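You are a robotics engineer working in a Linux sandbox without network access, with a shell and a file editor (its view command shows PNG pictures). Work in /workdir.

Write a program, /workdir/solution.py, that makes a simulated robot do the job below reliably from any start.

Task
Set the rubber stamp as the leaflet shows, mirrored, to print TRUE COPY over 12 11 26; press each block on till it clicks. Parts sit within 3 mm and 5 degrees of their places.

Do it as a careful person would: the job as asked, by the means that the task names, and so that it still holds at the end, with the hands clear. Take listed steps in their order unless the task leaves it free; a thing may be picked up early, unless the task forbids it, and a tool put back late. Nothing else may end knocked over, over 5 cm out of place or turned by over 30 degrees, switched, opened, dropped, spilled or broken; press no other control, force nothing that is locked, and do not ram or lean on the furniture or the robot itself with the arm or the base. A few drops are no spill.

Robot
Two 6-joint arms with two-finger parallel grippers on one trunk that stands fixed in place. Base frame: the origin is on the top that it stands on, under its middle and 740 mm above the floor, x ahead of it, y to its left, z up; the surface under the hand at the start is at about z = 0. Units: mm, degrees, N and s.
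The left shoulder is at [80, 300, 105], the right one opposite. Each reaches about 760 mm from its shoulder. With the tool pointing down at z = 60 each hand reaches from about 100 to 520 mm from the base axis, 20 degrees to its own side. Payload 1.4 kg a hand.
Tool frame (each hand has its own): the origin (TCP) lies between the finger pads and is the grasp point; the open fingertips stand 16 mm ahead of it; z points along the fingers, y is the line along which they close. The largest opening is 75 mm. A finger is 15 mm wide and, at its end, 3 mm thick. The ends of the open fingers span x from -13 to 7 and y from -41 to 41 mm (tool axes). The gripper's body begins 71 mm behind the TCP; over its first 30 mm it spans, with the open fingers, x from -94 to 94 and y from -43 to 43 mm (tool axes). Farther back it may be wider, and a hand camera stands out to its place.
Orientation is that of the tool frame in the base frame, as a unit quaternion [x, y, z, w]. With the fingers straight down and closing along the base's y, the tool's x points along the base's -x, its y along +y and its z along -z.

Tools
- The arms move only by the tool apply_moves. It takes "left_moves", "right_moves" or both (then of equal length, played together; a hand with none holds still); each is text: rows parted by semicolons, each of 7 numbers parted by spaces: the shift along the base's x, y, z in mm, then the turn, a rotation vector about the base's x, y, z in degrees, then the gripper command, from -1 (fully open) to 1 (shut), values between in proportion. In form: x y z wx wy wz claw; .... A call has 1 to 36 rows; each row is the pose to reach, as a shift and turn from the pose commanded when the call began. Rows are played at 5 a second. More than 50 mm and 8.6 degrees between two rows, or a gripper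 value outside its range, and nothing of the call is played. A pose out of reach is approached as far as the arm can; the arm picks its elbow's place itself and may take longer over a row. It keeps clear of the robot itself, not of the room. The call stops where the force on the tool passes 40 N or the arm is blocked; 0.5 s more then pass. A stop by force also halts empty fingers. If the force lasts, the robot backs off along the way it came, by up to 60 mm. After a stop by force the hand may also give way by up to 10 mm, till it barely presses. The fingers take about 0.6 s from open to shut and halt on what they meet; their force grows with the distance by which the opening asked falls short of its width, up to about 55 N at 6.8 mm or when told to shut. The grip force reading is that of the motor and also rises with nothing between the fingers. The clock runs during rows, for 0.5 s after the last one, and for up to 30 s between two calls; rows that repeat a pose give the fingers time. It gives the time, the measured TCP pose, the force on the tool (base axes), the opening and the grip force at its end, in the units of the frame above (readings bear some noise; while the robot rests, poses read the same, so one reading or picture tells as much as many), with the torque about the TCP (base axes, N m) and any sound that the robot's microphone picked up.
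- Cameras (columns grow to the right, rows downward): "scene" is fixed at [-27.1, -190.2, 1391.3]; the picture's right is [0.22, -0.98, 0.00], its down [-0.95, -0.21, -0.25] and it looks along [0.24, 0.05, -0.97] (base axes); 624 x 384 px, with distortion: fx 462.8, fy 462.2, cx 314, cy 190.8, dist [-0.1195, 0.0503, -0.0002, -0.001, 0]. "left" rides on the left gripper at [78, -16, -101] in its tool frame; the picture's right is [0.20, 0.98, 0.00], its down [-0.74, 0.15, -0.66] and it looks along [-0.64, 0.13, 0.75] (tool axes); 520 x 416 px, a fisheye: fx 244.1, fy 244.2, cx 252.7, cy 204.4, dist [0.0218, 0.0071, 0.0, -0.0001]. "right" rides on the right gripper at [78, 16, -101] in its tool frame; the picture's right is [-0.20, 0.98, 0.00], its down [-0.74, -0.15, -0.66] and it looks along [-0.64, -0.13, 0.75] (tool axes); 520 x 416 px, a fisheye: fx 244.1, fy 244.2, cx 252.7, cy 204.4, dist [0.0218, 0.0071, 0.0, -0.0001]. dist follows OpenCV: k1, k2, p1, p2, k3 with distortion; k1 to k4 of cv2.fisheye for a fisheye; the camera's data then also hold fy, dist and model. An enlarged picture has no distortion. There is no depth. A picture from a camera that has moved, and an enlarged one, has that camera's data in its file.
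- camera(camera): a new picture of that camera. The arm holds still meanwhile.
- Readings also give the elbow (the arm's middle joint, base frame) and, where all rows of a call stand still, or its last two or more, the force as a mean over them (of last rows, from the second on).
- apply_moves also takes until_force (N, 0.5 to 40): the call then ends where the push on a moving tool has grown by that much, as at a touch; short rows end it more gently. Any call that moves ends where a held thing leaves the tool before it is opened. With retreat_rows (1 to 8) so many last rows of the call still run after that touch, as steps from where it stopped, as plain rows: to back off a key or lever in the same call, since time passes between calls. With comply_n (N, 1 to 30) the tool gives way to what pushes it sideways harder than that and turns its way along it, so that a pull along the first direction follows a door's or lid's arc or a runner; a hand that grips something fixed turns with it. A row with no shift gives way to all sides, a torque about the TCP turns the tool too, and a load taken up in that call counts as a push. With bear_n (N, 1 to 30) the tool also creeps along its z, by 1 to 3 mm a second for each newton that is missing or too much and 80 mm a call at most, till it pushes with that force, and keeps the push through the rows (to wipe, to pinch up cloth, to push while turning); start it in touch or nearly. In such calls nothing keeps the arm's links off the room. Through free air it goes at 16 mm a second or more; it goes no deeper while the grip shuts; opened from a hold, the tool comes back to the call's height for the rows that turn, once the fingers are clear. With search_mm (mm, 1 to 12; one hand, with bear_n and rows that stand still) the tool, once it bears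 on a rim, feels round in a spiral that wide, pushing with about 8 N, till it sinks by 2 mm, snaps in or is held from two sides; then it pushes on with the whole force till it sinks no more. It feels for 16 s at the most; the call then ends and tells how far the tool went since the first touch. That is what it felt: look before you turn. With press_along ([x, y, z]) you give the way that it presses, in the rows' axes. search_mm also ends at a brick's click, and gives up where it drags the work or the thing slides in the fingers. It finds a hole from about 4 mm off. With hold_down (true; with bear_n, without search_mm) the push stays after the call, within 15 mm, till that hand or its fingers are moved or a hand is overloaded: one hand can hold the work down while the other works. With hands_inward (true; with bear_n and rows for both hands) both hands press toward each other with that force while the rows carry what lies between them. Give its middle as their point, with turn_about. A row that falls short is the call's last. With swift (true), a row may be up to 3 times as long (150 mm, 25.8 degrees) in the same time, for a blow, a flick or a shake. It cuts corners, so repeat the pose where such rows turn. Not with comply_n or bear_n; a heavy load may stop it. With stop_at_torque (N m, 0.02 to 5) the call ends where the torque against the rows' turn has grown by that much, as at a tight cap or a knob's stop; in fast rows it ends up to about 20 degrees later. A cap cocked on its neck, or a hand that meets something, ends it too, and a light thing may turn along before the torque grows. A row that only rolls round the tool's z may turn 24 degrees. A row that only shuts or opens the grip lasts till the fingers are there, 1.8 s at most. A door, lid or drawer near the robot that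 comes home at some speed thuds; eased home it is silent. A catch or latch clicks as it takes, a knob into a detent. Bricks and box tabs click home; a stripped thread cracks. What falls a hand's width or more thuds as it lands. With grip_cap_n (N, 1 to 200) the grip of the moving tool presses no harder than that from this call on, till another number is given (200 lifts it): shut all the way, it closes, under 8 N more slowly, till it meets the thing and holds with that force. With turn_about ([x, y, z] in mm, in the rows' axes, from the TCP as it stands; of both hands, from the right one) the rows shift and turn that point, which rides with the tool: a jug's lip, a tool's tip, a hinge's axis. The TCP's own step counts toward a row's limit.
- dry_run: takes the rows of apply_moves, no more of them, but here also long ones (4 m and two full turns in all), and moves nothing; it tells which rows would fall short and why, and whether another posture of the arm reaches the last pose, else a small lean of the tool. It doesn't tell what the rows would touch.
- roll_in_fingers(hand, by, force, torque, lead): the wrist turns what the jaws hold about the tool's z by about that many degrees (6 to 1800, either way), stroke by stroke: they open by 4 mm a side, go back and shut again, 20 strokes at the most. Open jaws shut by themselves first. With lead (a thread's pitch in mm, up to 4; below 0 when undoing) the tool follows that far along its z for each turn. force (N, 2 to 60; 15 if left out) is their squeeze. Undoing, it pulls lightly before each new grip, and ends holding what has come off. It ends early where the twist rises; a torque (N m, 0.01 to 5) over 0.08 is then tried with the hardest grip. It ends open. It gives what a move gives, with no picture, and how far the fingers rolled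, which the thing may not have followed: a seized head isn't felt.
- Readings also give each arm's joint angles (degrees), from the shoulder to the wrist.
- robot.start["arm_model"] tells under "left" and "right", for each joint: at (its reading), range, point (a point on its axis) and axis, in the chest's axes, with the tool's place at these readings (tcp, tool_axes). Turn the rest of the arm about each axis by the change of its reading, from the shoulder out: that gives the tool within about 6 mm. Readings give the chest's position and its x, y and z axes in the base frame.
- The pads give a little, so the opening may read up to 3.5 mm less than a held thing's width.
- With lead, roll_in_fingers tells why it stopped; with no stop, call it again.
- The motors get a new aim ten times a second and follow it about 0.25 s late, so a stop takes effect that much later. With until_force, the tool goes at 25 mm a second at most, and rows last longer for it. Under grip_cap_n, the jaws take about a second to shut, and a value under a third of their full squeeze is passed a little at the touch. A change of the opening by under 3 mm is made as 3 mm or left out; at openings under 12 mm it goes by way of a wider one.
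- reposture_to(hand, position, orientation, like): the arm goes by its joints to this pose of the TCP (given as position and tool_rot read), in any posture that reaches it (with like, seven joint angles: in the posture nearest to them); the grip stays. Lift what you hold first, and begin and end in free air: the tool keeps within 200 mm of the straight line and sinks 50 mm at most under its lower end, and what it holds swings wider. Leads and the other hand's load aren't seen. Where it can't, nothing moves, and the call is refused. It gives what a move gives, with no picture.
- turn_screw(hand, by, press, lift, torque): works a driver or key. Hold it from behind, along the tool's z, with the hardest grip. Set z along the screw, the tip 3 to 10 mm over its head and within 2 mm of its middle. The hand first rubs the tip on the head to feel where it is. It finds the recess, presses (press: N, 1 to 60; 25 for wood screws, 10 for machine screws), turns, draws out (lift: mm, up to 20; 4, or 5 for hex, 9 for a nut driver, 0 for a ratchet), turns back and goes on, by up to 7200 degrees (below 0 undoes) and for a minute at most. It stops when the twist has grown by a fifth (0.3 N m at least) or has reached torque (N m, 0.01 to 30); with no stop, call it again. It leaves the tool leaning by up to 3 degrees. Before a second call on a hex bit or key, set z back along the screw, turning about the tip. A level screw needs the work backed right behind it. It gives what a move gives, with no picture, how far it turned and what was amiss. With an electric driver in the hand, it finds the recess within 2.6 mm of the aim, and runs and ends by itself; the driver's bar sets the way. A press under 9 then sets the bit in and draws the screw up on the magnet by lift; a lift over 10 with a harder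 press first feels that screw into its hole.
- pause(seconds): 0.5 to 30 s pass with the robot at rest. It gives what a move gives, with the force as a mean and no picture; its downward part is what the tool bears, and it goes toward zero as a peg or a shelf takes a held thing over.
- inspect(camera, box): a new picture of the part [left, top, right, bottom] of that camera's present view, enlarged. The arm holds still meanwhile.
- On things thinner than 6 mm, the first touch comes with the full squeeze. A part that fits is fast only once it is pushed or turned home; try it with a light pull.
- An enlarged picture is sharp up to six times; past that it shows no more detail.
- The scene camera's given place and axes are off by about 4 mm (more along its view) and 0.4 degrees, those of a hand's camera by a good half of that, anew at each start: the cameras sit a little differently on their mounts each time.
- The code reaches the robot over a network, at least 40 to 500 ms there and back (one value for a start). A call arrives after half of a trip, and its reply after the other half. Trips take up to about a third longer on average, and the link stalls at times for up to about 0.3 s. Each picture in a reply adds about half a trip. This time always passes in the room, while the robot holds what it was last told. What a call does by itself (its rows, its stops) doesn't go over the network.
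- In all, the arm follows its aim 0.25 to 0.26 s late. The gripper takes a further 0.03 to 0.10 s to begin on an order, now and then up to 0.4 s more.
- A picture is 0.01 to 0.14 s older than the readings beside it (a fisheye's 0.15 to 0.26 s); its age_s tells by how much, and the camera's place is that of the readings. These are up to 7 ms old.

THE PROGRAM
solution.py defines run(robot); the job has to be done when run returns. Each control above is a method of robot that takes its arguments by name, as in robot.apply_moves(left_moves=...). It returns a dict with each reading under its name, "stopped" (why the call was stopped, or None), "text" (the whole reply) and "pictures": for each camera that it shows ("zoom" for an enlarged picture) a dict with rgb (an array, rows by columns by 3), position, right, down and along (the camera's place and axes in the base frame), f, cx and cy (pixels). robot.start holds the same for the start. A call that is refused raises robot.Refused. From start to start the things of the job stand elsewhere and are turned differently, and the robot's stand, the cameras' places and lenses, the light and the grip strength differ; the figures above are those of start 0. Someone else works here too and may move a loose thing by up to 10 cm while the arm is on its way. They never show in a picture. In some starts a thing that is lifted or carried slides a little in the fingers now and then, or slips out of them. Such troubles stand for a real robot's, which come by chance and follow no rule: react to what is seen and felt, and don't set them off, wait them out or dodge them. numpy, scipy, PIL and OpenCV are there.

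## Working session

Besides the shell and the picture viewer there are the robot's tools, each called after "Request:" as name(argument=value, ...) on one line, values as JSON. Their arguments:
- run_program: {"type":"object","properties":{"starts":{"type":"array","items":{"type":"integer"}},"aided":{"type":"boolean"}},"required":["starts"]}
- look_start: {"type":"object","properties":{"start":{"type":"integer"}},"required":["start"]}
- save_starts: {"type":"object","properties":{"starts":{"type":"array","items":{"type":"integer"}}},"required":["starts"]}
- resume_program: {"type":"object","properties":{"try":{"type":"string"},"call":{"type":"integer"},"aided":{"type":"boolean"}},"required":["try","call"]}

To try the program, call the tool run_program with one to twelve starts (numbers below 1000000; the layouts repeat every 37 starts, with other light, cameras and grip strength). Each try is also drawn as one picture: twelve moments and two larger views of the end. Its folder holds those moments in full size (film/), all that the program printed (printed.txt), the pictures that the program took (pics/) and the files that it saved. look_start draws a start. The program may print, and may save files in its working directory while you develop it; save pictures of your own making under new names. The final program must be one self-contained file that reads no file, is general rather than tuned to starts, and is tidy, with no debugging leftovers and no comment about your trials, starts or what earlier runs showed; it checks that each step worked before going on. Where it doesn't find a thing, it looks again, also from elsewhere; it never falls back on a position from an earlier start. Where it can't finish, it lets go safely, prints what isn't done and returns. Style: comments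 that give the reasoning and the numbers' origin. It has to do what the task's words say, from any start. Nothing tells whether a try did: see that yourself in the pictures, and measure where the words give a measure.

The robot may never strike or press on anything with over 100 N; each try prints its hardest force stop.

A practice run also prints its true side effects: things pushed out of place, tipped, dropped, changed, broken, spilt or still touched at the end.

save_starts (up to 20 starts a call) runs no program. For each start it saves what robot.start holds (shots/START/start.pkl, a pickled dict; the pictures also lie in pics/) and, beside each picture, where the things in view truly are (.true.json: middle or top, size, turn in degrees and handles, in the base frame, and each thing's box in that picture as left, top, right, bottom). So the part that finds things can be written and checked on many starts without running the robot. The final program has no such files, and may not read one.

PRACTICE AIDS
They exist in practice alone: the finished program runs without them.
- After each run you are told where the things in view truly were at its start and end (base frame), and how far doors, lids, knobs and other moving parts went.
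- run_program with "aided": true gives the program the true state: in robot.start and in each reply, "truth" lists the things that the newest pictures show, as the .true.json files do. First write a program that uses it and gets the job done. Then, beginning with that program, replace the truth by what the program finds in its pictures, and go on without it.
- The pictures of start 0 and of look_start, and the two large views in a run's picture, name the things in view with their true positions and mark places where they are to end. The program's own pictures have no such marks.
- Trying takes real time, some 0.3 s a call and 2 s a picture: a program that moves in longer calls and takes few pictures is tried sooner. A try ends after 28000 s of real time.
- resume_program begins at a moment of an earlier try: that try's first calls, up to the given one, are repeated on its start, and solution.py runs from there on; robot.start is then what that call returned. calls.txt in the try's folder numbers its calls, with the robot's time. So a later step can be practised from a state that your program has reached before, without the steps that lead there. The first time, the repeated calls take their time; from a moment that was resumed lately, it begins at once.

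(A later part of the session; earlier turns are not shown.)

View /tmp/m.png

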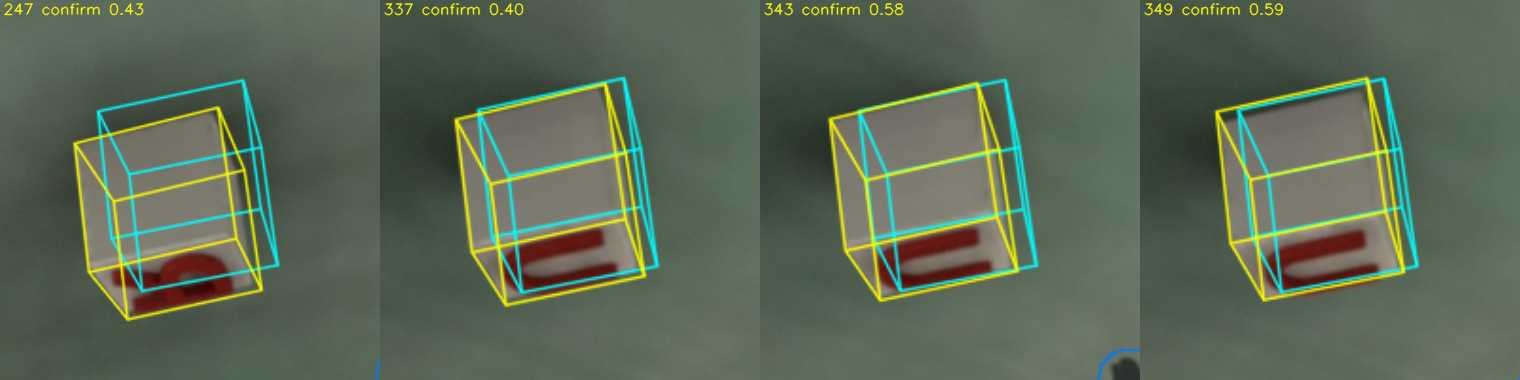

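```bash
cd /workdir/dev; wc p*.py; cat build.sh; cat ed.py; cat p1_geom.py; cat p4_room.py
```

```text
   177    988   6640 p1_geom.py
   282   1986  14100 p2_vision.py
   265   1938  15022 p3_find.py
   123    916   6173 p4_room.py
   435   2826  22270 p5_arm.py
   210   1609  11302 p6_plan.py
   503   3066  26577 p7_job.py
    10     26    485 pics.py
    32     99   2046 pnp.py
  2037  13454 104615 total
#!/bin/bash
# build.sh dev [extra.py] | build.sh final
cd /workdir/dev
if [ "$1" = final ]; then
  for f in p[0-9]*.py; do cat $f; echo; echo; done | grep -v '#dev$' | sed -e :a -e '/^\n*$/{$d;N;ba' -e '}' > ../solution.py
else
  (for f in p[0-9]*.py $2; do cat $f; echo; echo; done; cat wrap.py) > ../solution.py
fi
python3 -m py_compile ../solution.py && wc -l ../solution.py
def sub(f,a,b,n=1):
    s=open(f).read(); assert s.count(a)>=1,(f,a); assert n!=1 or s.count(a)==1,(f,a,s.count(a)); open(f,'w').write(s.replace(a,b))
def between(f,a,b,new):
    s=open(f).read(); i=s.index(a); j=s.index(b,i) if b else len(s); open(f,'w').write(s[:i]+new+s[j:])
"""Sets the rubber stamp: TRUE COPY over 12 11 26, mirrored, in the leaflet's order.

The 14 type blocks lie on their sides. Each is gripped with the hand leaning one way and put down
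with the hand leaning the other way, which stands it up. Its glyph is read from above, and when its
turn has come it is gripped again, steered over its stud by the hand camera, and pressed till it
clicks. The arms' readings are several mm and degrees off, so the studs also serve to calibrate them.

Units: mm, degrees, N. Poses are 4 x 4 matrices in the base frame unless a comment says otherwise.
"""
import itertools
import math

import cv2
import numpy as np
from scipy.optimize import least_squares
from scipy.spatial.transform import Rotation

# ------------------------------------------------------------------------------------------------
# Poses
# ------------------------------------------------------------------------------------------------

UP = np.array([0.0, 0.0, 1.0])
DOWN = np.diag([-1.0, 1.0, -1.0])       # the tool's axes with the fingers straight down


def rot(vector):
    return Rotation.from_rotvec(np.array(vector, float), degrees=True).as_matrix()


def rotvec(R):
    return Rotation.from_matrix(R).as_rotvec(degrees=True)


def spin(axis, angle):
    """Rotation matrices about the x, y or z axis (0, 1, 2) for an array of angles."""
    a = np.radians(angle)
    i, j = (axis + 1) % 3, (axis + 2) % 3
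    R = np.zeros(np.shape(a) + (3, 3))
    R[..., axis, axis] = 1
    R[..., i, i] = R[..., j, j] = np.cos(a)
    R[..., j, i] = np.sin(a)
    R[..., i, j] = -np.sin(a)
    return R


def pose(R=np.eye(3), p=(0, 0, 0)):
    p = np.asarray(p, float)
    T = np.zeros(np.broadcast_shapes(R.shape[:-2], p.shape[:-1]) + (4, 4))
    T[..., :3, :3], T[..., :3, 3], T[..., 3, 3] = R, p, 1
    return T


def flat(x, y, yaw, z=0.0):
    """The pose of a level thing."""
    return pose(spin(2, yaw), np.stack(np.broadcast_arrays(x, y, z), -1))


def yaw_of(T):
    return math.degrees(math.atan2(T[1, 0], T[0, 0]))


def inv(T):
    R = np.swapaxes(T[..., :3, :3], -1, -2)
    return pose(R, -(R @ T[..., :3, 3:])[..., 0])


def place(T, points):
    """Points (n x 3) carried by one pose or by an array of poses."""
    points = np.asarray(points, float)
    if points.ndim == 1:
        return T[..., :3, :3] @ points + T[..., :3, 3]
    return points @ np.swapaxes(T[..., :3, :3], -1, -2) + T[..., None, :3, 3]


def shifted(T, by):
    return pose(T[..., :3, :3], T[..., :3, 3] + by)


def twist(T):
    """Shift and turn of a pose as six numbers; nudge() is the reverse."""
    return np.concatenate([T[..., :3, 3], rotvec(T[..., :3, :3])], -1)


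def nudge(d):
    return pose(rot(d[3:]), d[:3])


def apart(A, B):
    """Distance and angle between two poses."""
    return norm(A[:3, 3] - B[:3, 3]), norm(rotvec(A[:3, :3].T @ B[:3, :3]))


def norm(v):
    return np.linalg.norm(v, axis=-1)


def unit(v):
    return v / np.maximum(norm(v), 1e-9)[..., None]


def grid(*axes):
    return np.stack(np.meshgrid(*axes, indexing='ij'), -1).reshape(-1, len(axes)).astype(float)


# ------------------------------------------------------------------------------------------------
# Kinematics. The lengths and ranges are those of robot.start['arm_model'], written for the right
# arm in closed form; the left arm is its mirror image.
# ------------------------------------------------------------------------------------------------

SIDES = {'right': 1, 'left': -1}
ARM_ROOT = np.array([60.0, -300.0, 105.0])
SHOULDER_OUT, UPPER_ARM, FOREARM, WRIST_DROP, ELBOW_ZERO = 20.0, 264.0, 252.2, 74.0, 103.77
WRIST_TO_TCP = np.array([44.0, 0.0, 166.3])
JOINT_MIN = np.array([-148.0, -88, 16, -88, 2, -118])      # the elbow is straight at 14
JOINT_MAX = np.array([173.0, 118, 175, 88, 178, 118])


def mirror(side, T):
    m = np.array([1, SIDES[side], 1, 1.0])
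    return T * m[:, None] * m


def chain(side, q):
    """The tool's pose, and the places of shoulder, elbow, joint 4, wrist and the wrist's motor."""
    q = np.asarray(q, float)
    A = spin(2, q[..., 0])
    shoulder = ARM_ROOT + A[..., 0] * SHOULDER_OUT
    elbow = shoulder + (A @ spin(1, q[..., 1]))[..., 2] * UPPER_ARM
    fourth = elbow + (A @ spin(1, q[..., 1] + q[..., 2] - ELBOW_ZERO))[..., 0] * FOREARM
    B = A @ spin(1, q[..., 1] + q[..., 2] + q[..., 3] - 180)
    wrist = fourth - B[..., 2] * WRIST_DROP
    R = B @ spin(0, 90 - q[..., 4]) @ DOWN @ spin(2, q[..., 5])
    joints = np.stack([shoulder, elbow, fourth, wrist, wrist + 45 * B[..., 0]], -2)
    return mirror(side, pose(R, wrist + R @ WRIST_TO_TCP)), joints * [1, SIDES[side], 1]


def forward(side, q):
    return chain(side, q)[0]


def jacobian(side, q, point=(0, 0, 0)):
    """The shift of a point of the tool for one degree of each joint (3 x 6)."""
    return (place(forward(side, q + 0.01 * np.eye(6)), point) - place(forward(side, q), point)).T / 0.01


def inverse(side, T):
    """Joint angles for tool poses (elbow up); NaN where the arm is too short."""
    T = mirror(side, T)
    R = T[..., :3, :3]
    w = T[..., :3, 3] - R @ WRIST_TO_TCP - ARM_ROOT
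    q1 = np.degrees(np.arctan2(w[..., 1], w[..., 0]))
    R = spin(2, -q1) @ R
    q5 = 90 - np.degrees(np.arcsin(np.clip(R[..., 1, 2], -1, 1)))
    pitch = np.arctan2(-R[..., 0, 2], -R[..., 2, 2])
    out = norm(w[..., :2]) - SHOULDER_OUT + WRIST_DROP * np.sin(pitch)
    up = w[..., 2] + WRIST_DROP * np.cos(pitch)
    d = np.hypot(out, up)
    d = np.where((d < UPPER_ARM + FOREARM) & (d > 50), d, np.nan)
    q2 = np.degrees(np.arctan2(out, up) - np.arccos((UPPER_ARM ** 2 + d * d - FOREARM ** 2) / (2 * UPPER_ARM * d)))
    q3 = 90 + ELBOW_ZERO - np.degrees(np.arccos((UPPER_ARM ** 2 + FOREARM ** 2 - d * d) / (2 * UPPER_ARM * FOREARM)))
    roll = DOWN @ spin(0, q5 - 90) @ spin(1, -np.degrees(pitch)) @ R
    q6 = np.degrees(np.arctan2(roll[..., 1, 0], roll[..., 0, 0]))
    return np.stack([q1, q2, q3, np.degrees(pitch) + 180 - q2 - q3, q5, q6], -1)


def joint_room(q):
    """Degrees left to the nearest joint end; far below zero where there is no solution."""
    return np.nan_to_num(np.minimum(q - JOINT_MIN, JOINT_MAX - q), nan=-99.0).min(-1)


def levers(q):
    """For each joint, the level reach of the weight that it bears, in units of 300 mm."""
    q2, q3, q4, q5 = np.moveaxis(np.radians(q[..., 1:5]), -1, 0)
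    forearm = FOREARM * np.cos(q2 + q3 - math.radians(ELBOW_ZERO))
    wrist = (WRIST_DROP + 70 * np.sin(q5)) * np.sin(q2 + q3 + q4)
    return np.stack([0 * q2, UPPER_ARM * np.sin(q2) + (2 * forearm + wrist) / 3, forearm + wrist / 2, wrist,
                     70 * np.cos(q5), 0 * q2], -1) / 300
# ------------------------------------------------------------------------------------------------
# The robot's shape, as balls (x, y, z, radius), and what it may bump into
# ------------------------------------------------------------------------------------------------

TIP = np.array([-1.0, 0.0, 16.0])       # the middle of the fingers' ends, in the tool's frame
# A finger is a wedge-shaped plate; x, z and half its thickness there, measured in pictures.
FINGER = np.array([(3.5, 14.5, 1.5), (-1, 14.5, 1.5), (-5.5, 14.5, 1.5), (4.5, 8, 2.5), (-3, 8, 2.5),
                   (-10.5, 7, 2.5), (3.5, 0, 3.5), (-6, 0, 3.5), (-15.5, -1.5, 3.5), (0.5, -15, 6.5),
                   (-12, -15, 6.5), (-25, -18, 6.5), (-3, -31, 10), (-21, -32, 10), (-39, -36, 10),
                   (-5, -50, 12), (-32, -52, 12), (-58, -52, 12), (-82, -59, 12)])
# The fingers' rail, the gripper's motor, and the camera on its stalk (right hand).
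PALM = np.array([(x, y, -70, 11) for x in (-84, -44, -2) for y in (-33, 0, 33)]
                + [(-44, 0, -100, 32), (-44, 0, -130, 32), (15, 5, -110, 22), (52, 10, -112, 18), (88, 16, -106, 20)])
# Along the chain from shoulder (0) to the wrist's motor (4): place and radius.
LIMBS = np.array([(0, 48), (0.25, 38), (0.5, 38), (0.75, 38), (1, 48), (1.25, 45), (1.5, 36), (1.75, 34),
                  (2, 38), (2.5, 36), (3, 35), (4, 35)])
# The scene camera's mast, with its foot and its head.
MAST = np.array([(2, 0, z, 52) for z in (8, 40)] + [(8 - 170 * t, 0, 60 + 487 * t, 28) for t in np.linspace(0, 1, 16)]
                + [(-115, y, 665, 70) for y in (-45, 0, 45)])
# The column under each arm, and the thin plate that it stands on (pose, half sizes).
COLUMNS = np.array([(60, y, z, 37) for y in (-300, 300) for z in (8, 35, 62)])
FEET = [(flat(60, y, 0), np.array([36.0, 100.0, 3.0])) for y in (-300, 300)]
WALL = 190.0        # it stands at least this far behind the leaflet's middle


def finger_balls(width):
    x, z, r = FINGER.T
    return np.concatenate([np.stack([x, sense * (width / 2 + r), z, r], 1) for sense in (1, -1)])


def hand_balls(side, width):
    return np.concatenate([finger_balls(width), PALM * [1, SIDES[side], 1, 1]])


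def box_distance(points, T, half):
    d = np.abs((points - T[:3, 3]) @ T[:3, :3]) - half
    return norm(np.maximum(d, 0)) + np.minimum(d.max(-1), 0)


def ball_distance(points, centres, radii):
    square = (points ** 2).sum(-1)[..., None] - 2 * points @ centres.T + (centres ** 2).sum(-1)
    return (np.sqrt(np.maximum(square, 0)) - radii).min(-1)


class Block:
    """What is known of a loose block. Till it has been seen from near, only its place counts."""

    def __init__(self, point):
        self.T = flat(point[0], point[1], 0, point[2])
        self.known = False      # its turn has been measured
        self.glyph = None
        self.failures = 0

    @property
    def at(self):
        return self.T[:3, 3]

    @property
    def upright(self):
        return self.known and self.T[2, 2] > 0.95


class Room:
    """Where things are, and how far a shape stays from them."""

    def __init__(self):
        self.mount = self.leaflet = None
        self.blocks = []
        self.filled = set()     # the places that have their block

    def stand_boxes(self):
        """The board, and the cradle with the mount in it."""
        if self.mount is None:
            return []
        foot = shifted(self.mount, -PLATE_Z * UP)
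        return [(foot, BOARD), (foot, np.r_[CRADLE, PLATE_Z])]

    def type_boxes(self):
        """The free studs and the blocks that are set."""
        return [(self.mount @ seat(k), BLOCK + RELIEF * UP) if k in self.filled
                else (self.mount @ pose(p=STUDS[k]), STUD * [1, 1, 2]) for k in range(len(PLACES))]

    def leaflet_distance(self, points):
        x, y, z = np.moveaxis(place(inv(self.leaflet), points), -1, 0)
        front = (z - 1.963 * (y + 96)) * 0.454      # the sheet rises at 63 degrees
        return np.minimum(np.maximum.reduce([np.abs(x) - 210, front, z - 265, -96 - y]), WALL - y)

    def distance(self, points, without=None, reach=40.0):
        """From each point to the nearest thing, less a margin for the doubt about that thing's place.

        Small things farther off than reach are left out, to save time.
        """
        shape, points = points.shape[:-1], points.reshape(-1, 3)
        fixed = np.concatenate([MAST, COLUMNS])
        d = np.minimum(points[:, 2] - 1, ball_distance(points, fixed[:, :3], fixed[:, 3]) - 5)
        if self.leaflet is not None:
            d = np.minimum(d, self.leaflet_distance(points) - 15)
        boxes = [(*box, 3) for box in self.stand_boxes()] + [(*box, 0) for box in FEET]
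        boxes += [(b.T, BLOCK + 1, 2) if b.known else (b.T, np.array([14, 14, 10.0]), 4)
                  for b in self.blocks if b is not without]
        if self.mount is not None:
            boxes += [(*box, 1) for box in self.type_boxes()]
        for T, half, margin in boxes:
            near = np.nonzero(((points - T[:3, 3]) ** 2).sum(1) < (norm(half) + margin + reach) ** 2)[0]
            d[near] = np.minimum(d[near], box_distance(points[near], T, half) - margin)
        return d.reshape(shape)


def draw_balls(view, centres, radii, grow):
    """Mask of a row of balls, each joined to the next."""
    rims = centres[:, None] + (radii[:, None, None] + grow) * unit(grid(*[[-1, 0, 1]] * 3))
    return np.any([view.outline(rims[k:k + 2].reshape(-1, 3)) for k in range(max(len(rims) - 1, 1))], 0)


def draw_hand(view, side, T, width, grow):
    """Mask of a hand. Its own camera sees only the fingers and their rail."""
    balls = hand_balls(side, width)
    rims = place(T, balls[:, :3])[:, None] + (balls[:, 3, None, None] + grow) * unit(grid(*[[-1, 0, 1]] * 3))
    n = len(FINGER)
    # A finger's outline is hollow, so it is drawn in stretches between its rows of three balls.
    parts = [rims[first + k:first + k + 7 - (k < 12)] for first in (0, n) for k in range(0, 13, 3)]
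    parts.append(rims[2 * n:] if norm(view.eye - T[:3, 3]) > 160 else rims[2 * n:2 * n + 9])
    return np.any([view.outline(part.reshape(-1, 3)) for part in parts], 0)
```

```bash
cd /workdir/dev; cat p5_arm.py; cat p6_plan.py
```

```text
# ------------------------------------------------------------------------------------------------
# Calibration
# ------------------------------------------------------------------------------------------------

class Trouble(Exception):
    """A step did not work out; the message says which."""


class Calibration:
    """A Kalman filter for what separates the readings from the truth.

    For each arm: six joint offsets, the sag of joints 2 to 5 for 300 mm of lever, the shift and turn
    of the camera on its mount, and the shift and tilt of the arm's foot. Last come the mount's x, y
    and yaw, which tie the arms together.
    """
    # Usual values and spreads, from fitting this model to pictures of things in known places.
    USUAL = [0] * 6 + [0.4, 0.3, 0.9, 0.3] + [0] * 9 + [0, -0.85]
    SPREAD = [0.6, 0.7, 0.7, 2.5, 2.5, 2.5] + [0.5] * 4 + [2.2, 2.2, 3.5, 0.3, 0.3, 0.3] + [1, 1, 1.5, 0.4, 0.4]
    FIRST = {'right': 0, 'left': len(USUAL)}

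    def __init__(self):
        self.x = np.array(2 * self.USUAL + [0, 0, 0.0])
        self.P = np.diag(np.square(2 * self.SPREAD + [40, 40, 10.0]))

    def guess_mount(self, T):
        self.x[-3:] = T[0, 3], T[1, 3], yaw_of(T)
        self.P[-3:] = self.P[:, -3:] = 0
        self.P[-3:, -3:] = np.diag(np.square([40, 40, 10.0]))

    def loosen_mount(self):
        """The mount has a millimetre of play in its cradle."""
        self.P[-3:, -3:] += np.diag(np.square([0.4, 0.4, 0.2]))

    def mount(self):
        return flat(*self.x[-3:], PLATE_Z)

    def camera_error(self, side):
        return nudge(self.x[self.FIRST[side]:][10:16])

    def joint_error(self, side, q):
        """True less read joint angles."""
        x = self.x[self.FIRST[side]:]
        return x[:6] + np.r_[0, x[6:10], 0] * levers(q)

    def foot(self, side, home):
        """The error of the arm's foot. The readings are zeroed so that the hand's place is true at home."""
        x = self.x[self.FIRST[side]:]
        tilt = rot([x[19], x[20], 0])
        read, true = forward(side, [home, home + self.joint_error(side, home)])[:, :3, 3]
        return pose(tilt, read - tilt @ true + x[16:19])

    def learn(self, side, miss, covariance):
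        """Changes the estimate so that miss() comes near zero. An unlikely measurement is left out."""
        first = self.FIRST[side]
        self.P[first:first + 6, first:first + 6] += np.eye(6) * 0.03 ** 2   # lets it follow the posture
        before = self.x.copy()
        for _ in range(3):
            r = miss()
            J = np.zeros((len(r), len(self.x)))
            for k in [*range(first, first + len(self.USUAL)), -3, -2, -1]:
                self.x[k] += 0.01
                J[:, k] = (miss() - r) / 0.01
                self.x[k] -= 0.01
            weight = np.linalg.inv(J @ self.P @ J.T + covariance)
            surprise = r + J @ (before - self.x)
            self.x = before - self.P @ J.T @ weight @ surprise
        note('   learn', side, surprise, round(surprise @ weight @ surprise, 1)) #dev
        if surprise @ weight @ surprise > 25 + 2 * len(r):
            self.x = before
            return False
        self.P = self.P - self.P @ J.T @ weight @ J @ self.P
        self.P = (self.P + self.P.T) / 2
        return True


# ------------------------------------------------------------------------------------------------
# One arm with its camera. Joint angles are as the robot reads them; poses are true ones unless named read.
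# ------------------------------------------------------------------------------------------------

WIDE_OPEN = 75.0
OPEN = 35.0         # leaves 8 mm on each side of a block, and keeps the fingers off the other row
REST = np.array([0, -30, 95, 80, 90, 0.0])      # drawn back over its own foot, the hand 270 mm up
GRIP_FORCE = 35.0
HOVER = 32.0        # height over a grip from which it is looked at; a held block clears the others there
# Degrees by which friction holds a joint behind its command, and how that grows with 300 mm of lever.
DRAG = np.array([0.28, 0.33, 0.5, 0.42, 0.45, 0.42])
DRAG_BY_LOAD = np.array([0, 0.45, 0, 0, 0, 0])
# The joints act as springs of 80 and 10 N m to the radian (force readings against lag); here in N mm a degree.
STIFFNESS = 1000 * np.radians([80, 80, 80, 10, 10, 10])
SHOULDER, WRIST = np.array([0, 1, 0, 0, 0, 0]), np.array([0, 0, 0, 1, 1, 0])


def hand(tip, heading, lean):
    """Tool poses with the fingers' ends at tip and the camera on the side of heading.

    A positive lean lowers the camera, a negative one the far end of the fingers' rail.
    """
    R = spin(2, heading) @ spin(1, lean) @ np.diag([1.0, -1.0, -1.0])
    return pose(R, tip - R @ TIP)


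class Arm:
    def __init__(self, robot, side, calibration, room):
        self.robot, self.side, self.calibration, self.room = robot, side, calibration, room
        self.other = None
        self.opening = OPEN             # as ordered
        self.load = None                # the block in the fingers
        self.held = None                # its pose in the camera's frame
        self.origin = None              # the tool's pose where it was taken
        self.clicked = False            # it has clicked home
        self.in_step = True             # self.aim is known to be what the robot counts its rows from
        self.lens = robot.start['pictures'][side]
        self.take(robot.start)
        self.home = self.aim = self.q
        self.drag = DRAG.copy()
        self.given_eye = inv(self.read) @ camera_pose(self.lens)

    def take(self, reply):
        side = self.side
        self.read = pose(Rotation.from_quat(reply[side + '_tool_rot']).as_matrix(), reply[side + '_position'])
        # The angles come rounded to 0.1 degrees, worth 0.7 mm at the hand; its position refines them.
        q = np.delete(reply[side + '_joint angles'], 2)
        J = jacobian(side, q)
        self.q = q + J.T @ np.linalg.solve(J @ J.T + 4 * np.eye(3), (self.read - forward(side, q))[:3, 3])
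        self.width = reply[side + '_width']
        self.force = np.array(reply[side + '_wrist_force']) #dev
        self.listen(reply)

    def listen(self, reply):
        self.clicked |= self.load is not None and any(word in str(reply.get('heard')) for word in ('snap', 'click'))

    @property
    def T(self):
        return self.forward(self.q)

    @property
    def eye(self):
        return self.given_eye @ self.calibration.camera_error(self.side)

    @property
    def grip(self):
        """The tool's pose in the frame of the held block."""
        return inv(self.eye @ self.held)

    @property
    def carried(self):
        """The held block's pose."""
        return self.T @ self.eye @ self.held

    @property
    def root(self):
        return ARM_ROOT * [1, SIDES[self.side], 1]

    def error(self, q):
        return self.calibration.joint_error(self.side, q)

    def forward(self, q):
        return self.calibration.foot(self.side, self.home) @ forward(self.side, q + self.error(q))

    def inverse(self, T):
        true = inverse(self.side, inv(self.calibration.foot(self.side, self.home)) @ T)
        return true - self.error(true - self.error(true))

    def joint_room(self, q):
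        return np.minimum(joint_room(q), joint_room(q + self.error(q)))

    def balls(self, q, width=OPEN):
        """Centres and radii: first the limbs, then the hand."""
        T, joints = chain(self.side, q + self.error(q))
        shares = np.maximum(1 - np.abs(LIMBS[:, :1] - np.arange(5)), 0)
        own = hand_balls(self.side, width)
        centres = np.concatenate([shares @ joints, place(T, own[:, :3])], -2)
        return place(self.calibration.foot(self.side, self.home), centres), np.r_[LIMBS[:, 1], own[:, 3]]

    def clearance(self, q, without=None, loaded=False):
        """The least distance of arm, hand and load from everything else, for rows of joint angles.

        The other arm counts as at rest, for that is where it goes before this one moves.
        """
        centres, radii = self.balls(q)
        if loaded:
            centres = np.concatenate([centres, place(self.forward(q), TIP + 2 * UP)[:, None]], 1)
            radii = np.r_[radii, 12.0]
        # The first two balls sit on the arm's own foot; from the tenth on they can fold against it.
        # The robot's own guard wants up to 35 mm more to the other arm than these balls do, and 8 to itself.
        d = np.minimum(self.room.distance(centres[:, 2:], without, 75),
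                       ball_distance(centres[:, 2:], *self.other.balls(REST)) - 35)
        own = (norm(centres[:, 9:, None] - centres[:, None, :4]) - radii[:4]).min(-1) - 8
        return np.minimum((d - radii[2:]).min(1), (own - radii[9:]).min(1))

    # Moving

    @property
    def lead(self):
        """By how much each joint's command is ahead of its reading."""
        return self.aim - self.q

    def play(self, aims, **options):
        """One call that commands these rows of joint angles."""
        # The last row is given twice, so that the arm is at rest before any picture is exposed.
        aims = np.clip([*aims, aims[-1]], JOINT_MIN, JOINT_MAX)
        before, claw = forward(self.side, self.aim), 1 - 2 * self.opening / WIDE_OPEN
        rows = [[*(T - before)[:3, 3], *rotvec(T[:3, :3] @ before[:3, :3].T), claw] for T in forward(self.side, aims)]
        text = '; '.join(' '.join(f'{value:.3f}' for value in row) for row in rows)
        try:
            reply = self.robot.apply_moves(**{self.side + '_moves': text}, **options)
        except self.robot.Refused as refusal:
            self.in_step = False
            raise Trouble(f'a move of the {self.side} arm was refused: {refusal}')
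        self.aim = aims[-1]
        for arm in (self, self.other):
            arm.take(reply)
            # After a stop both arms go on from about where they are, and so does one that could not follow.
            if reply['stopped'] or arm.side + ' hand out of reach' in reply['text']:
                arm.aim, arm.in_step = arm.q, False
        note('   play', self.side, len(rows), options, 'lead', self.lead, 'F', self.force, 'w', self.width, reply['stopped'] or '') #dev
        if 'out of reach' in reply['text']: note('   SHORT', [v for k, v in reply.items() if 'out of reach' in k]) #dev
        if reply['stopped']:
            raise Trouble(f'the {self.side} arm {reply["stopped"]}')

    def ease(self, *aims):
        """Takes the command through these joint angles in small steps."""
        self.play([row for a, b in zip([self.aim, *aims], aims)
                   for row in np.linspace(a, b, int(np.abs(b - a).sum() / 4) + 2)[1:]])

    def fall_in_step(self):
        """Rows count from the robot's last command. If that is in doubt, this sets it anew (in free air)."""
        if self.in_step or self.among_things():
            return
        aim, T = self.q, forward(self.side, self.q)
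        try:
            self.take(self.robot.reposture_to(
                hand=self.side, position=T[:3, 3].tolist(), like=np.insert(aim, 2, 0).tolist(),
                orientation=Rotation.from_matrix(T[:3, :3]).as_quat().tolist()))
        except self.robot.Refused:
            note('   in step refused') #dev
            return      # it is tried again on the next way
        self.aim, self.in_step = aim, True
        note('   in step', self.lead) #dev

    def among_things(self):
        return self.room.distance(place(self.T, TIP[None]))[0] < 18

    def friction(self, q):
        return self.drag + DRAG_BY_LOAD * np.abs(levers(q))

    def go_through(self, rows):
        """Plays rows of joint angles. Each joint's command runs ahead by what its friction will keep back."""
        lead, before, run, aims = self.lead, self.q, np.zeros(6), []
        for q in rows:
            move = q - before
            needed = np.sign(move) * self.friction(q)
            # Too small a lead is made up at once. A larger one has shown itself needed, and only fades.
            short = (needed - lead) * move > 0
            lead = lead + (needed - lead) * np.where(short, ramp(np.abs(move), 0.02, 0.12), ramp(np.abs(move), 0, 5))
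            run = np.where(run * move > 0, run, 0) + move
            aims.append(q + lead)
            before = q
        self.play(aims)
        note('     miss', self.q - rows[-1], (self.T - self.forward(rows[-1]))[:3, 3]) #dev
        if apart(self.T, self.forward(rows[-1]))[0] > 25:
            self.in_step = False
            raise Trouble(f'the {self.side} arm fell short of its aim')
        if self.in_step and np.abs(self.q - rows[-1]).max() < 1.5:
            self.drag += 0.15 * np.where(np.abs(run) > 4, self.lead * np.sign(run) - self.friction(self.q), 0)

    def follow(self, path, steps):
        """Plays a finely spaced path of joint angles, with rows so many mm apart at each of its points."""
        poses = forward(self.side, path)
        shifts = norm(np.diff(poses[:, :3, 3], axis=0))
        turns = norm(rotvec(poses[1:, :3, :3] @ np.swapaxes(poses[:-1, :3, :3], 1, 2)))
        # A row may have 50 mm and 8.6 degrees; what is left over here is room for the leads.
        effort = np.maximum.reduce([shifts / steps[1:], turns / 5.5, np.abs(np.diff(path, axis=0)).max(1) / 7])
        done = np.r_[0, np.cumsum(effort + 1e-9)]
        marks = np.linspace(0, done[-1], int(done[-1]) + 2)[1:]
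        rows = np.stack([np.interp(marks, done, joint) for joint in path.T], 1)
        for part in np.array_split(rows, len(rows) // 30 + 1):
            self.go_through(part)

    def slide(self, *goals, step=12.0):
        """Straight lines through the given poses."""
        poses, start = [self.T], self.T
        for goal in goals:
            turn = rotvec(goal[:3, :3] @ start[:3, :3].T)
            shares = np.linspace(0, 1, int(norm(goal[:3, 3] - start[:3, 3]) / 4 + norm(turn)) + 2)[1:, None]
            poses += list(pose(rot(shares * turn) @ start[:3, :3], start[:3, 3] + shares * (goal - start)[:3, 3]))
            start = goal
        path = self.inverse(np.array(poses))
        if self.joint_room(path[-1]) < -1 or np.isnan(path).any():
            raise Trouble(f'a pose is out of the {self.side} arm\'s reach')
        self.follow(path, np.full(len(path), step))

    def settle(self, point, aim, within, joints=1):
        """Friction leaves the hand 1 to 4 mm off. This brings a point of it nearer to an aim (x, y and maybe z).

        joints: ones for those that may turn.
        """
        for attempt in range(4):
            miss = aim - place(self.T, point)[:len(aim)]
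            note('     settle', attempt, round(norm(miss), 1), miss) #dev
            if not within < norm(miss) < 8 or attempt == 3:     # more than 8 mm is not friction's doing
                return norm(miss)
            move = np.linalg.pinv(jacobian(self.side, self.q, point)[:len(aim)] * joints) @ miss
            # A joint under its whole lead creeps on when others move, so the first try slackens them all.
            lead = np.maximum(self.lead * np.sign(move) * (attempt > 0), 0.6 * self.friction(self.q))
< truncated lines 306-363 >
...elf.side} arm')
        self.fall_in_step()
        self.follow(*way)
        self.fall_in_step()

    def fingers(self, opening):
        self.opening = opening
        self.play([self.aim] * 2, grip_cap_n=GRIP_FORCE)

    # Seeing

    def picture(self, box):
        reply = self.robot.inspect(camera=self.side, box=[int(round(edge)) for edge in box])
        self.listen(reply)
        picture = reply['pictures']['zoom']
        view = View(picture, np.eye(4))
        view.in_eye = inv(self.read @ self.given_eye) @ camera_pose(picture)
        view.camera = self.T @ self.eye @ view.in_eye
        self.cover(view, 1 + 2 * math.sqrt(np.diag(self.calibration.P)[Calibration.FIRST[self.side] + 10]))
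        return view

    def cover(self, view, grow):
        """Marks the robot in a view of this arm's camera."""
        centres, radii = self.other.balls(self.other.q)
        view.covered = (draw_hand(view, self.side, self.T, self.width, grow)
                        | draw_balls(view, centres[:len(LIMBS)], radii[:len(LIMBS)], 10)
                        | draw_hand(view, self.other.side, self.other.T, self.other.width, 15))

    def zoom(self, points):
        """An enlarged picture that takes in these points."""
        pixels = lens_pixels(self.lens, place(inv(self.T @ self.eye), points))
        size = np.array(self.lens['rgb'].shape[1::-1])
        half = np.clip(np.ptp(pixels, axis=0).max() / 2 + 4, 44, 160)       # 44: enlarged six times
        middle = np.clip((pixels.min(0) + pixels.max(0)) / 2, half, size - half)
        return self.picture([*(middle - half), *(middle + half)])

    def learn(self, view, fit, miss, rows):
        """Lets a fit correct the calibration and the view; gives the fit's corrected pose."""
        seen = view.in_eye @ inv(view.camera) @ fit.T
        # The model of the joints leaves about 0.8 mm and 0.3 degrees unexplained.
        covariance = fit.covariance + np.diag(np.square([0.8, 0.8, 0.8, 0.3, 0.3, 0.3]))
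        agreed = self.calibration.learn(self.side, lambda: miss(self.T @ self.eye @ seen), covariance[np.ix_(rows, rows)])
        view.camera = self.T @ self.eye @ view.in_eye
        self.room.mount = self.calibration.mount()
        return self.T @ self.eye @ seen, agreed

    def learn_mount(self, view, fit):
        return self.learn(view, fit, lambda T: twist(inv(self.calibration.mount()) @ T), range(6))

    def learn_table(self, view, fit):
        """A block that lies on the table tells the camera's height and lean."""
        up = np.abs(fit.T[2, :3]).argmax()
        i, j = (up + 1) % 3, (up + 2) % 3
        sense = np.sign(fit.T[2, up])

        def miss(T):
            return sense * np.array([T[2, 3] - BLOCK[up], math.degrees(T[2, j]), -math.degrees(T[2, i])])
        return self.learn(view, fit, miss, [up, 3 + i, 3 + j])[0]

    def learn_fingertips(self):
        """The open fingers' ends tell where the camera sits on the hand. Gives how many were found."""
        tips = np.array([(3.9, sense * (self.width / 2 + 1.2), 16.4) for sense in (1, -1)])
        view = self.zoom(place(self.T, (tips[:, None] + 12 * CORNERS).reshape(-1, 3)))
        found = 0
        for tip in tips:
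            pixel = find_fingertip(view, place(self.T, tip), place(self.T, tip * [1, 1.04, 0]))
            if pixel is not None:
                def miss():
                    view.camera = self.eye @ view.in_eye
                    return (view.pixels(tip) - pixel) / view.scale(tip)
                found += self.calibration.learn(self.side, miss, np.eye(2) * 0.4 ** 2)
                view.camera = self.T @ self.eye @ view.in_eye
        return found
# ------------------------------------------------------------------------------------------------
# Choosing grips, places to put a block down, and places to look from
# ------------------------------------------------------------------------------------------------

HEADINGS = np.arange(0.0, 360, 15)
# Near the table the camera allows a lean of 49 degrees and the fingers' rail one of -36.
TIP_LEANS = (43, 38, 33, -32, -28, -23)
# A block stands up by itself from any tilt below atan(7.3 / 9) = 39 degrees.
LET_GO_TILTS = (16, 22, 28)
CHANCE = np.random.default_rng(0)


def block_width(T):
    """How far apart the fingers are when they touch a block that has this pose in the tool's frame."""
    return 2 * np.abs(T[1, :3]) @ (BLOCK + RELIEF / 2 * UP)


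def squared(T):
    """A block's pose in the tool's frame once the fingers have turned it square and pushed it to their middle."""
    k = np.abs(T[1, :3]).argmax()
    axis = np.cross(T[:3, k] * np.sign(T[1, k]), [0, 1, 0])
    R = rot(unit(axis) * math.degrees(math.asin(norm(axis)))) @ T[:3, :3]
    return pose(R, (T[0, 3], -RELIEF / 2 * R[1, 2], T[2, 3]))


class Grip:
    """A way to hold a block: the arm, the tool's pose in the block's frame, and the block's width."""

    def __init__(self, arm, T, heading=0.0, lean=0.0):
        self.arm, self.T, self.heading, self.lean = arm, T, heading, lean
        self.room = 0.0
        self.width = block_width(inv(T))

    def joint_room(self, blocks, lift=HOVER):
        tools = blocks @ self.T
        return np.minimum(*(self.arm.joint_room(self.arm.inverse(shifted(tools, h * UP))) for h in (0, lift)))

    def clearance(self, blocks, without, heights=(0, HOVER / 2, HOVER)):
        tools = np.reshape(blocks @ self.T, (-1, 4, 4))
        q = np.concatenate([self.arm.inverse(shifted(tools, h * UP)) for h in heights])
        return self.arm.clearance(np.nan_to_num(q), without).reshape(len(heights), -1).min(0)


def table_grips(arms, T, leans, skews=(0,), heights=(4,)):
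    """Grips on a resting block across either pair of its upright faces.

    skews: degrees by which they are out of square; closing, the fingers then turn the block.
    heights: of the fingers' lowest corner over what the block rests on.
    """
    up = np.abs(T[2, :3]).argmax()
    across = T[:3, (up + 1) % 3]
    grips = []
    for skew, height, lean, arm, quarter in itertools.product(skews, heights, leans, arms, range(4)):
        heading = math.degrees(math.atan2(across[1], across[0])) + 90 * quarter + skew
        sine = math.sin(math.radians(lean))
        tip = T[:3, 3] + spin(2, heading) @ [-3 * sine, 0, height + 6 * abs(sine) - BLOCK[up]]
        grips.append(Grip(arm, inv(T) @ hand(tip, heading, lean), heading, lean))
    return grips


def tipping_grips(arms, T, leans=TIP_LEANS):
    """The face that the hand leans toward ends on top: the glyph's, unless the block stands on that."""
    return [g for g in table_grips(arms, T, leans) if T[2, 2] < -0.7 or g.T[2, 2] < -0.2]


def has_neighbour(index):
    """Whether the block that is set just before this one stands next to it (on its +x side)."""
    return norm(STUDS[index] - STUDS[index - 1]) < 20


def finger_reach(T):
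    """How far the fingers reach toward the neighbour below the block's top, for a tool pose in the block's frame."""
    # The wedge's end is 12 mm wide; its edges open by 10 degrees on the camera's side and by 37 on the other.
    back = np.arange(0, 25, 0.5)[:, None]
    rim = place(T, np.concatenate([TIP + [6, 0, 0] + back * [0.176, 0, -1], TIP - [6, 0, 0] - back * [0.754, 0, 1]]))
    return rim[rim[:, 2] < BLOCK[2], 0].max(initial=0)


def setting_grips(arms, mount, index):
    """Grips on an upright block, across the row, with which an arm can set it in this place."""
    depth = 7.0                                 # of the fingers' ends below the body's top
    grips = []
    for lean, arm, heading in itertools.product((0, 10, 20, -10, 30, -20, 38, 45, -30), arms, (0, 180)):
        # The neighbour begins at 8.7; 2 mm are left for the grip's error.
        T = hand((BLOCK[2] - depth) * UP, heading, lean)
        aside = max(finger_reach(T) - 6.5, 0) if has_neighbour(index) else 0
        grip = Grip(arm, shifted(T, [-aside, 0, 0]), heading, lean)
        goal = mount @ seat(index)
        if aside < 5.5 and grip.joint_room(goal, 40) > 4 and grip.clearance(goal, None, (25, 40))[0] > 0:
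            grips.append(grip)
    return grips


def usable(grips, block, margin=0):
    """Those of the grips that can be taken on the block where it is; each notes its clearance."""
    grips = [grip for grip in grips if grip.joint_room(block.T) > 4]
    for grip in grips:
        grip.room = grip.clearance(block.T, block)[0]
    return [grip for grip in grips if grip.room > margin]


def on_table(R):
    """The pose, over the origin, of a block that is turned so and just touches the table."""
    return pose(R, (0, 0, np.abs(R[2]) @ BLOCK + RELIEF * max(-R[2, 2], 0)))


def carry_choices(arms, block):
    """Ways to carry a block, the better groups first.

    Each is a grip, the change of its lean on the way, the block's whole turn till it rests, and a cost.
    """
    def distinct(grips, cost):
        chosen = []
        for grip in sorted(grips, key=cost):
            if not any(g.arm is grip.arm and abs((g.heading - grip.heading + 180) % 360 - 180) < 40 for g in chosen):
                chosen.append(grip)
        return [(grip, cost(grip) + 0.03 * max(3 - grip.room, 0)) for grip in chosen]

    if not block.upright:
        grips = distinct(usable(tipping_grips(arms, block.T), block),
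                         lambda g: (max(TIP_LEANS) - g.lean if g.lean > 0 else g.lean - min(TIP_LEANS)) / 200)
        yield [(grip, np.sign(grip.lean) * (tilt - 90), np.sign(grip.lean) * -90, cost + (tilt / 45) ** 4)
               for grip, cost in grips for tilt in LET_GO_TILTS]
    # It stands already, or cannot be stood up from here: carry it level to where more can be done.
    grips = usable(table_grips(arms, block.T, (0, 12, -12, 24, -24, 36, 44)), block)
    yield [(grip, 0, 0, cost) for grip, cost in distinct(grips, lambda g: abs(g.lean) / 300 + 0.1 * abs(g.T[2, 1]))]
    # Hemmed in: take it askew or higher up, and spend some of the margins.
    grips = usable(table_grips(arms, block.T, (0, 12, -12, 24, -24, 36, -32), (0, 15, -15, 30, -30, 42), (4, 8)), block, -3)
    yield [(grip, 0, 0, cost) for grip, cost in distinct(grips, lambda g: (g.width - 4 * min(g.room, 3)) / 30)]


def plan_carry(arms, block, spots, final_grips):
    """A grip, a pose to let the block go in, and the pose it will then rest in; None if there is none.

    The carry brings the block nearer to one of the final grips. Costs count in carries still needed.
    """
    room = arms[0].room
    points = np.c_[spots, np.zeros(len(spots))]
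    others = np.array([b.at[:2] for b in room.blocks if b is not block] + [(1e4, 0)])
    gaps = np.minimum(norm(spots[:, None] - others).min(1), 10 + box_distance(points, *room.stand_boxes()[0]))
    pockets = ball_distance(points, np.array([arms[0].root, arms[1].root, MAST[0, :3]]) * [1, 1, 0], 0)
    spot_costs = norm(spots - block.at[:2]) / 2500 + 0.01 * np.maximum(60 - gaps, 0) + np.maximum(200 - pockets, 0) / 200
    spot, yaw = grid(np.nonzero((gaps > 34) & (room.distance(points + 50 * UP, block) > 20))[0], HEADINGS).T
    spot = spot.astype(int)
    for choices in carry_choices(arms, block):
        plans = []
        for *choice, cost in choices:
            # After a failure, chance gives other ways their turn.
            choice.append(cost + 0.3 * min(block.failures, 3) * CHANCE.random())
            plans += rate_puts(block, choice, flat(*spots[spot].T, yaw), spot_costs[spot], final_grips,
                               min((plan[0] for plan in plans), default=9))
        for cost, grip, put, rest in sorted(plans, key=lambda plan: plan[0])[:8]:
            over_block, over_put = (grip.arm.inverse(shifted(T @ grip.T, HOVER * UP)) for T in (block.T, put))
            if grip.arm.route(REST, over_block, False) and grip.arm.route(over_block, over_put, True):
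                note('   put', round(cost, 2), grip.arm.side, 'lean', grip.lean, 'room', round(grip.room, 1), 'to', put[:3, 3], 'up', put[2, :3]) #dev
                return grip, put, rest
    return None


def rate_puts(block, choice, places, place_costs, final_grips, to_beat):
    """The best few places for one way of carrying, as cost, grip, pose to let go in and pose at rest."""
    grip, turn, whole, cost = choice
    if not -33 <= grip.lean + turn <= 44 or cost > to_beat:
        return []
    axis = spin(2, grip.heading)[:, 1]
    puts, rests = (on_table(rot(axis * angle) @ block.T[:3, :3]) for angle in (turn, whole))
    upright = rests[2, 2] > 0.9
    sequels = final_grips if upright else tipping_grips([grip.arm, grip.arm.other], rests, (38, -28))
    joints = grip.joint_room(places @ puts)
    keep = joints > 6
    if not keep.any():
        return []
    puts, rests = places[keep] @ puts, places[keep] @ rests
    # The block lands some degrees off, so the next grip needs room in its joints too.
    ahead = np.array([np.minimum(g.joint_room(rests), 20) - upright * abs(g.lean) / 8 for g in sequels])
    nearest = np.min([norm(rests[:, :2, 3] - g.arm.root[:2]) for g in sequels], 0)
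    follows = ahead.max(0) > 6
    costs = (cost + place_costs[keep] + 0.01 * np.maximum(15 - joints[keep], 0) + (not upright)
             + np.where(follows, 0.02 * (20 - ahead.max(0)), 1 + nearest / 500))
    # Clearances take longest to work out, so they are tried on the cheapest places first.
    plans, order = [], np.argsort(costs)[:800]
    for part in np.array_split(order, len(order) // 40 + 1):
        if costs[part[0]] > min([to_beat] + [plan[0] for plan in plans]):
            break
        clear = grip.clearance(puts[part], block, (0, HOVER))
        total = costs[part] + 0.03 * np.maximum(6 - clear, 0) + 9 * (clear < 2)
        for k, sequel in enumerate(sequels):
            these = (ahead[:, part].argmax(0) == k) & follows[part]
            if these.any():
                total[these] += sequel.clearance(rests[part[these]], block, (0, HOVER)) < 2
        plans += [(total[k], grip, puts[part[k]], rests[part[k]]) for k in np.argsort(total)[:2] if total[k] < 9]
    return plans


def viewpoints(arm, point, distances, margin):
    """Joint angles from which the camera has a free and steep view of a point, with their costs."""
    heading, lean, distance = grid(HEADINGS, (0, -12, 12, -24, 24), distances).T
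    tools = hand(point, heading, lean)
    tools = shifted(tools, -distance[:, None] * tools[:, :3, 2])
    q = arm.inverse(tools)
    eyes = place(tools, arm.eye[:3, 3])
    steep = unit(eyes - point)[:, 2]
    keep = np.nonzero((arm.joint_room(q) > 5) & (steep > 0.7))[0]
    if not len(keep):
        return q[keep], steep[keep]
    sight = point + unit(eyes[keep] - point)[:, None] * np.linspace(24, 150, 10)[:, None]
    open_view = np.min([box_distance(sight, *box) for box in arm.room.stand_boxes()], (0, 2))
    clear = arm.clearance(q[keep]) > margin
    costs = distance[keep] / 100 + np.abs(steep[keep] - 0.89) * 4 + 0.2 * np.maximum(14 - open_view, 0)
    return q[keep][clear], costs[clear]
```

```bash
cd /workdir/dev; sed -n 298,370p p5_arm.py
```

```text
        for attempt in range(4):
            miss = aim - place(self.T, point)[:len(aim)]
            note('     settle', attempt, round(norm(miss), 1), miss) #dev
            if not within < norm(miss) < 8 or attempt == 3:     # more than 8 mm is not friction's doing
                return norm(miss)
            move = np.linalg.pinv(jacobian(self.side, self.q, point)[:len(aim)] * joints) @ miss
            # A joint under its whole lead creeps on when others move, so the first try slackens them all.
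            lead = np.maximum(self.lead * np.sign(move) * (attempt > 0), 0.6 * self.friction(self.q))
            self.ease(self.q + move + np.where(np.abs(move) > 0.04, np.sign(move) * lead, self.lead / 3))

    def dip(self, depth):
        """Lowers or raises the hand by the shoulder alone, while friction holds the other joints still.

        The shoulder is as high as the mount, so there this moves the fingers straight down or up.
        """
        turn = -depth / jacobian(self.side, self.q, TIP)[2, 1]
        self.ease(*(self.q + SHOULDER * (share * turn + np.sign(turn) * self.friction(self.q)) for share in (0.5, 1)))

    def bear(self, point, force):
        """Presses straight down at a point of the tool: each joint is led by just the torque that this takes."""
        self.ease(self.q - np.degrees(force * jacobian(self.side, self.q, point)[2]) / STIFFNESS)

    def lifted(self, q, up, out=0, spare=4):
        """Joint angles with the hand higher up and farther out, and so many degrees to spare in each joint."""
        T = self.forward(q)
        angles = self.inverse(shifted(T, up * UP + out * unit((T[:3, 3] - self.root) * [1, 1, 0])))
        # Where the wrist cannot keep the hand's lean, the shoulder swings the whole arm up.
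        return angles if self.joint_room(angles) > spare else q + [0, (out - up) / 6, -out / 4, 0, 0, 0]

    def rise(self, height=HOVER):
        self.follow(np.linspace(self.q, self.lifted(self.q, height, spare=0), 12), np.full(12, 12.0))

    def escapes(self, q):
        """Ways out from among the things, as lists of joint angles: up, up and outward, or drawn back."""
        ways = [[self.lifted(q, up)] for up in (0, 30, 70, 120, 180)]
        ways += [[self.lifted(q, 20), self.lifted(q, up, out)] for up, out in ((50, 60), (110, 130), (100, -70))]
        return ways + [[self.lifted(q, up), np.r_[q[0], shoulder, REST[2:5], q[5]]]
                       for up, shoulder in ((40, -30), (120, -10))]

    def route(self, start, goal, loaded):
        """A clear way between joint angles, as short as may be, and how long its rows may be; or None."""
        ways = [np.array([start, *a, *b[::-1], goal]) for a in self.escapes(start) for b in self.escapes(goal)]
        best, widest = None, -99
        for corners in sorted(ways, key=lambda way: norm(np.diff(way, axis=0) * [5, 5, 4, 2, 2, 1]).sum()):
            if self.joint_room(corners).min() < min(3, self.joint_room(corners[[0, -1]]).min() - 0.1):
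                continue
            path = np.concatenate([np.linspace(a, b, int(np.abs(b - a).max() / 2) + 2)
                                   for a, b in zip(corners, corners[1:])])
            room = self.clearance(path, loaded=loaded)
            gone = np.r_[0, np.cumsum(norm(np.diff(forward(self.side, path)[:, :3, 3], axis=0)))]
            # 12 mm cover the lag of a moving arm; near its ends the way may be as tight as they are.
            need = np.minimum(12, np.minimum(room[0] + 0.1 * gone, room[-1] + 0.1 * (gone[-1] - gone)) - 2)
            spare = (room - need).min()
            if spare > widest and room.min() > min(room[0], room[-1], 4) - 2:
                steps = np.clip(np.minimum(10 + room, 12 + 0.6 * np.minimum(gone, gone[-1] - gone)), 12, 34)
                best, widest = (path, steps), spare
            if widest >= 0:
                break
        return best

    def travel(self, goal):
        if np.abs(self.other.q - REST).max() > 12 and np.abs(goal - REST).max() > 12:
            self.other.travel(REST)
        way = self.route(self.q, goal, self.load is not None)
        if way is None:
            raise Trouble(f'there is no clear way for the {self.side} arm')
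        self.fall_in_step()
        self.follow(*way)
        self.fall_in_step()

    def fingers(self, opening):
        self.opening = opening
        self.play([self.aim] * 2, grip_cap_n=GRIP_FORCE)
```

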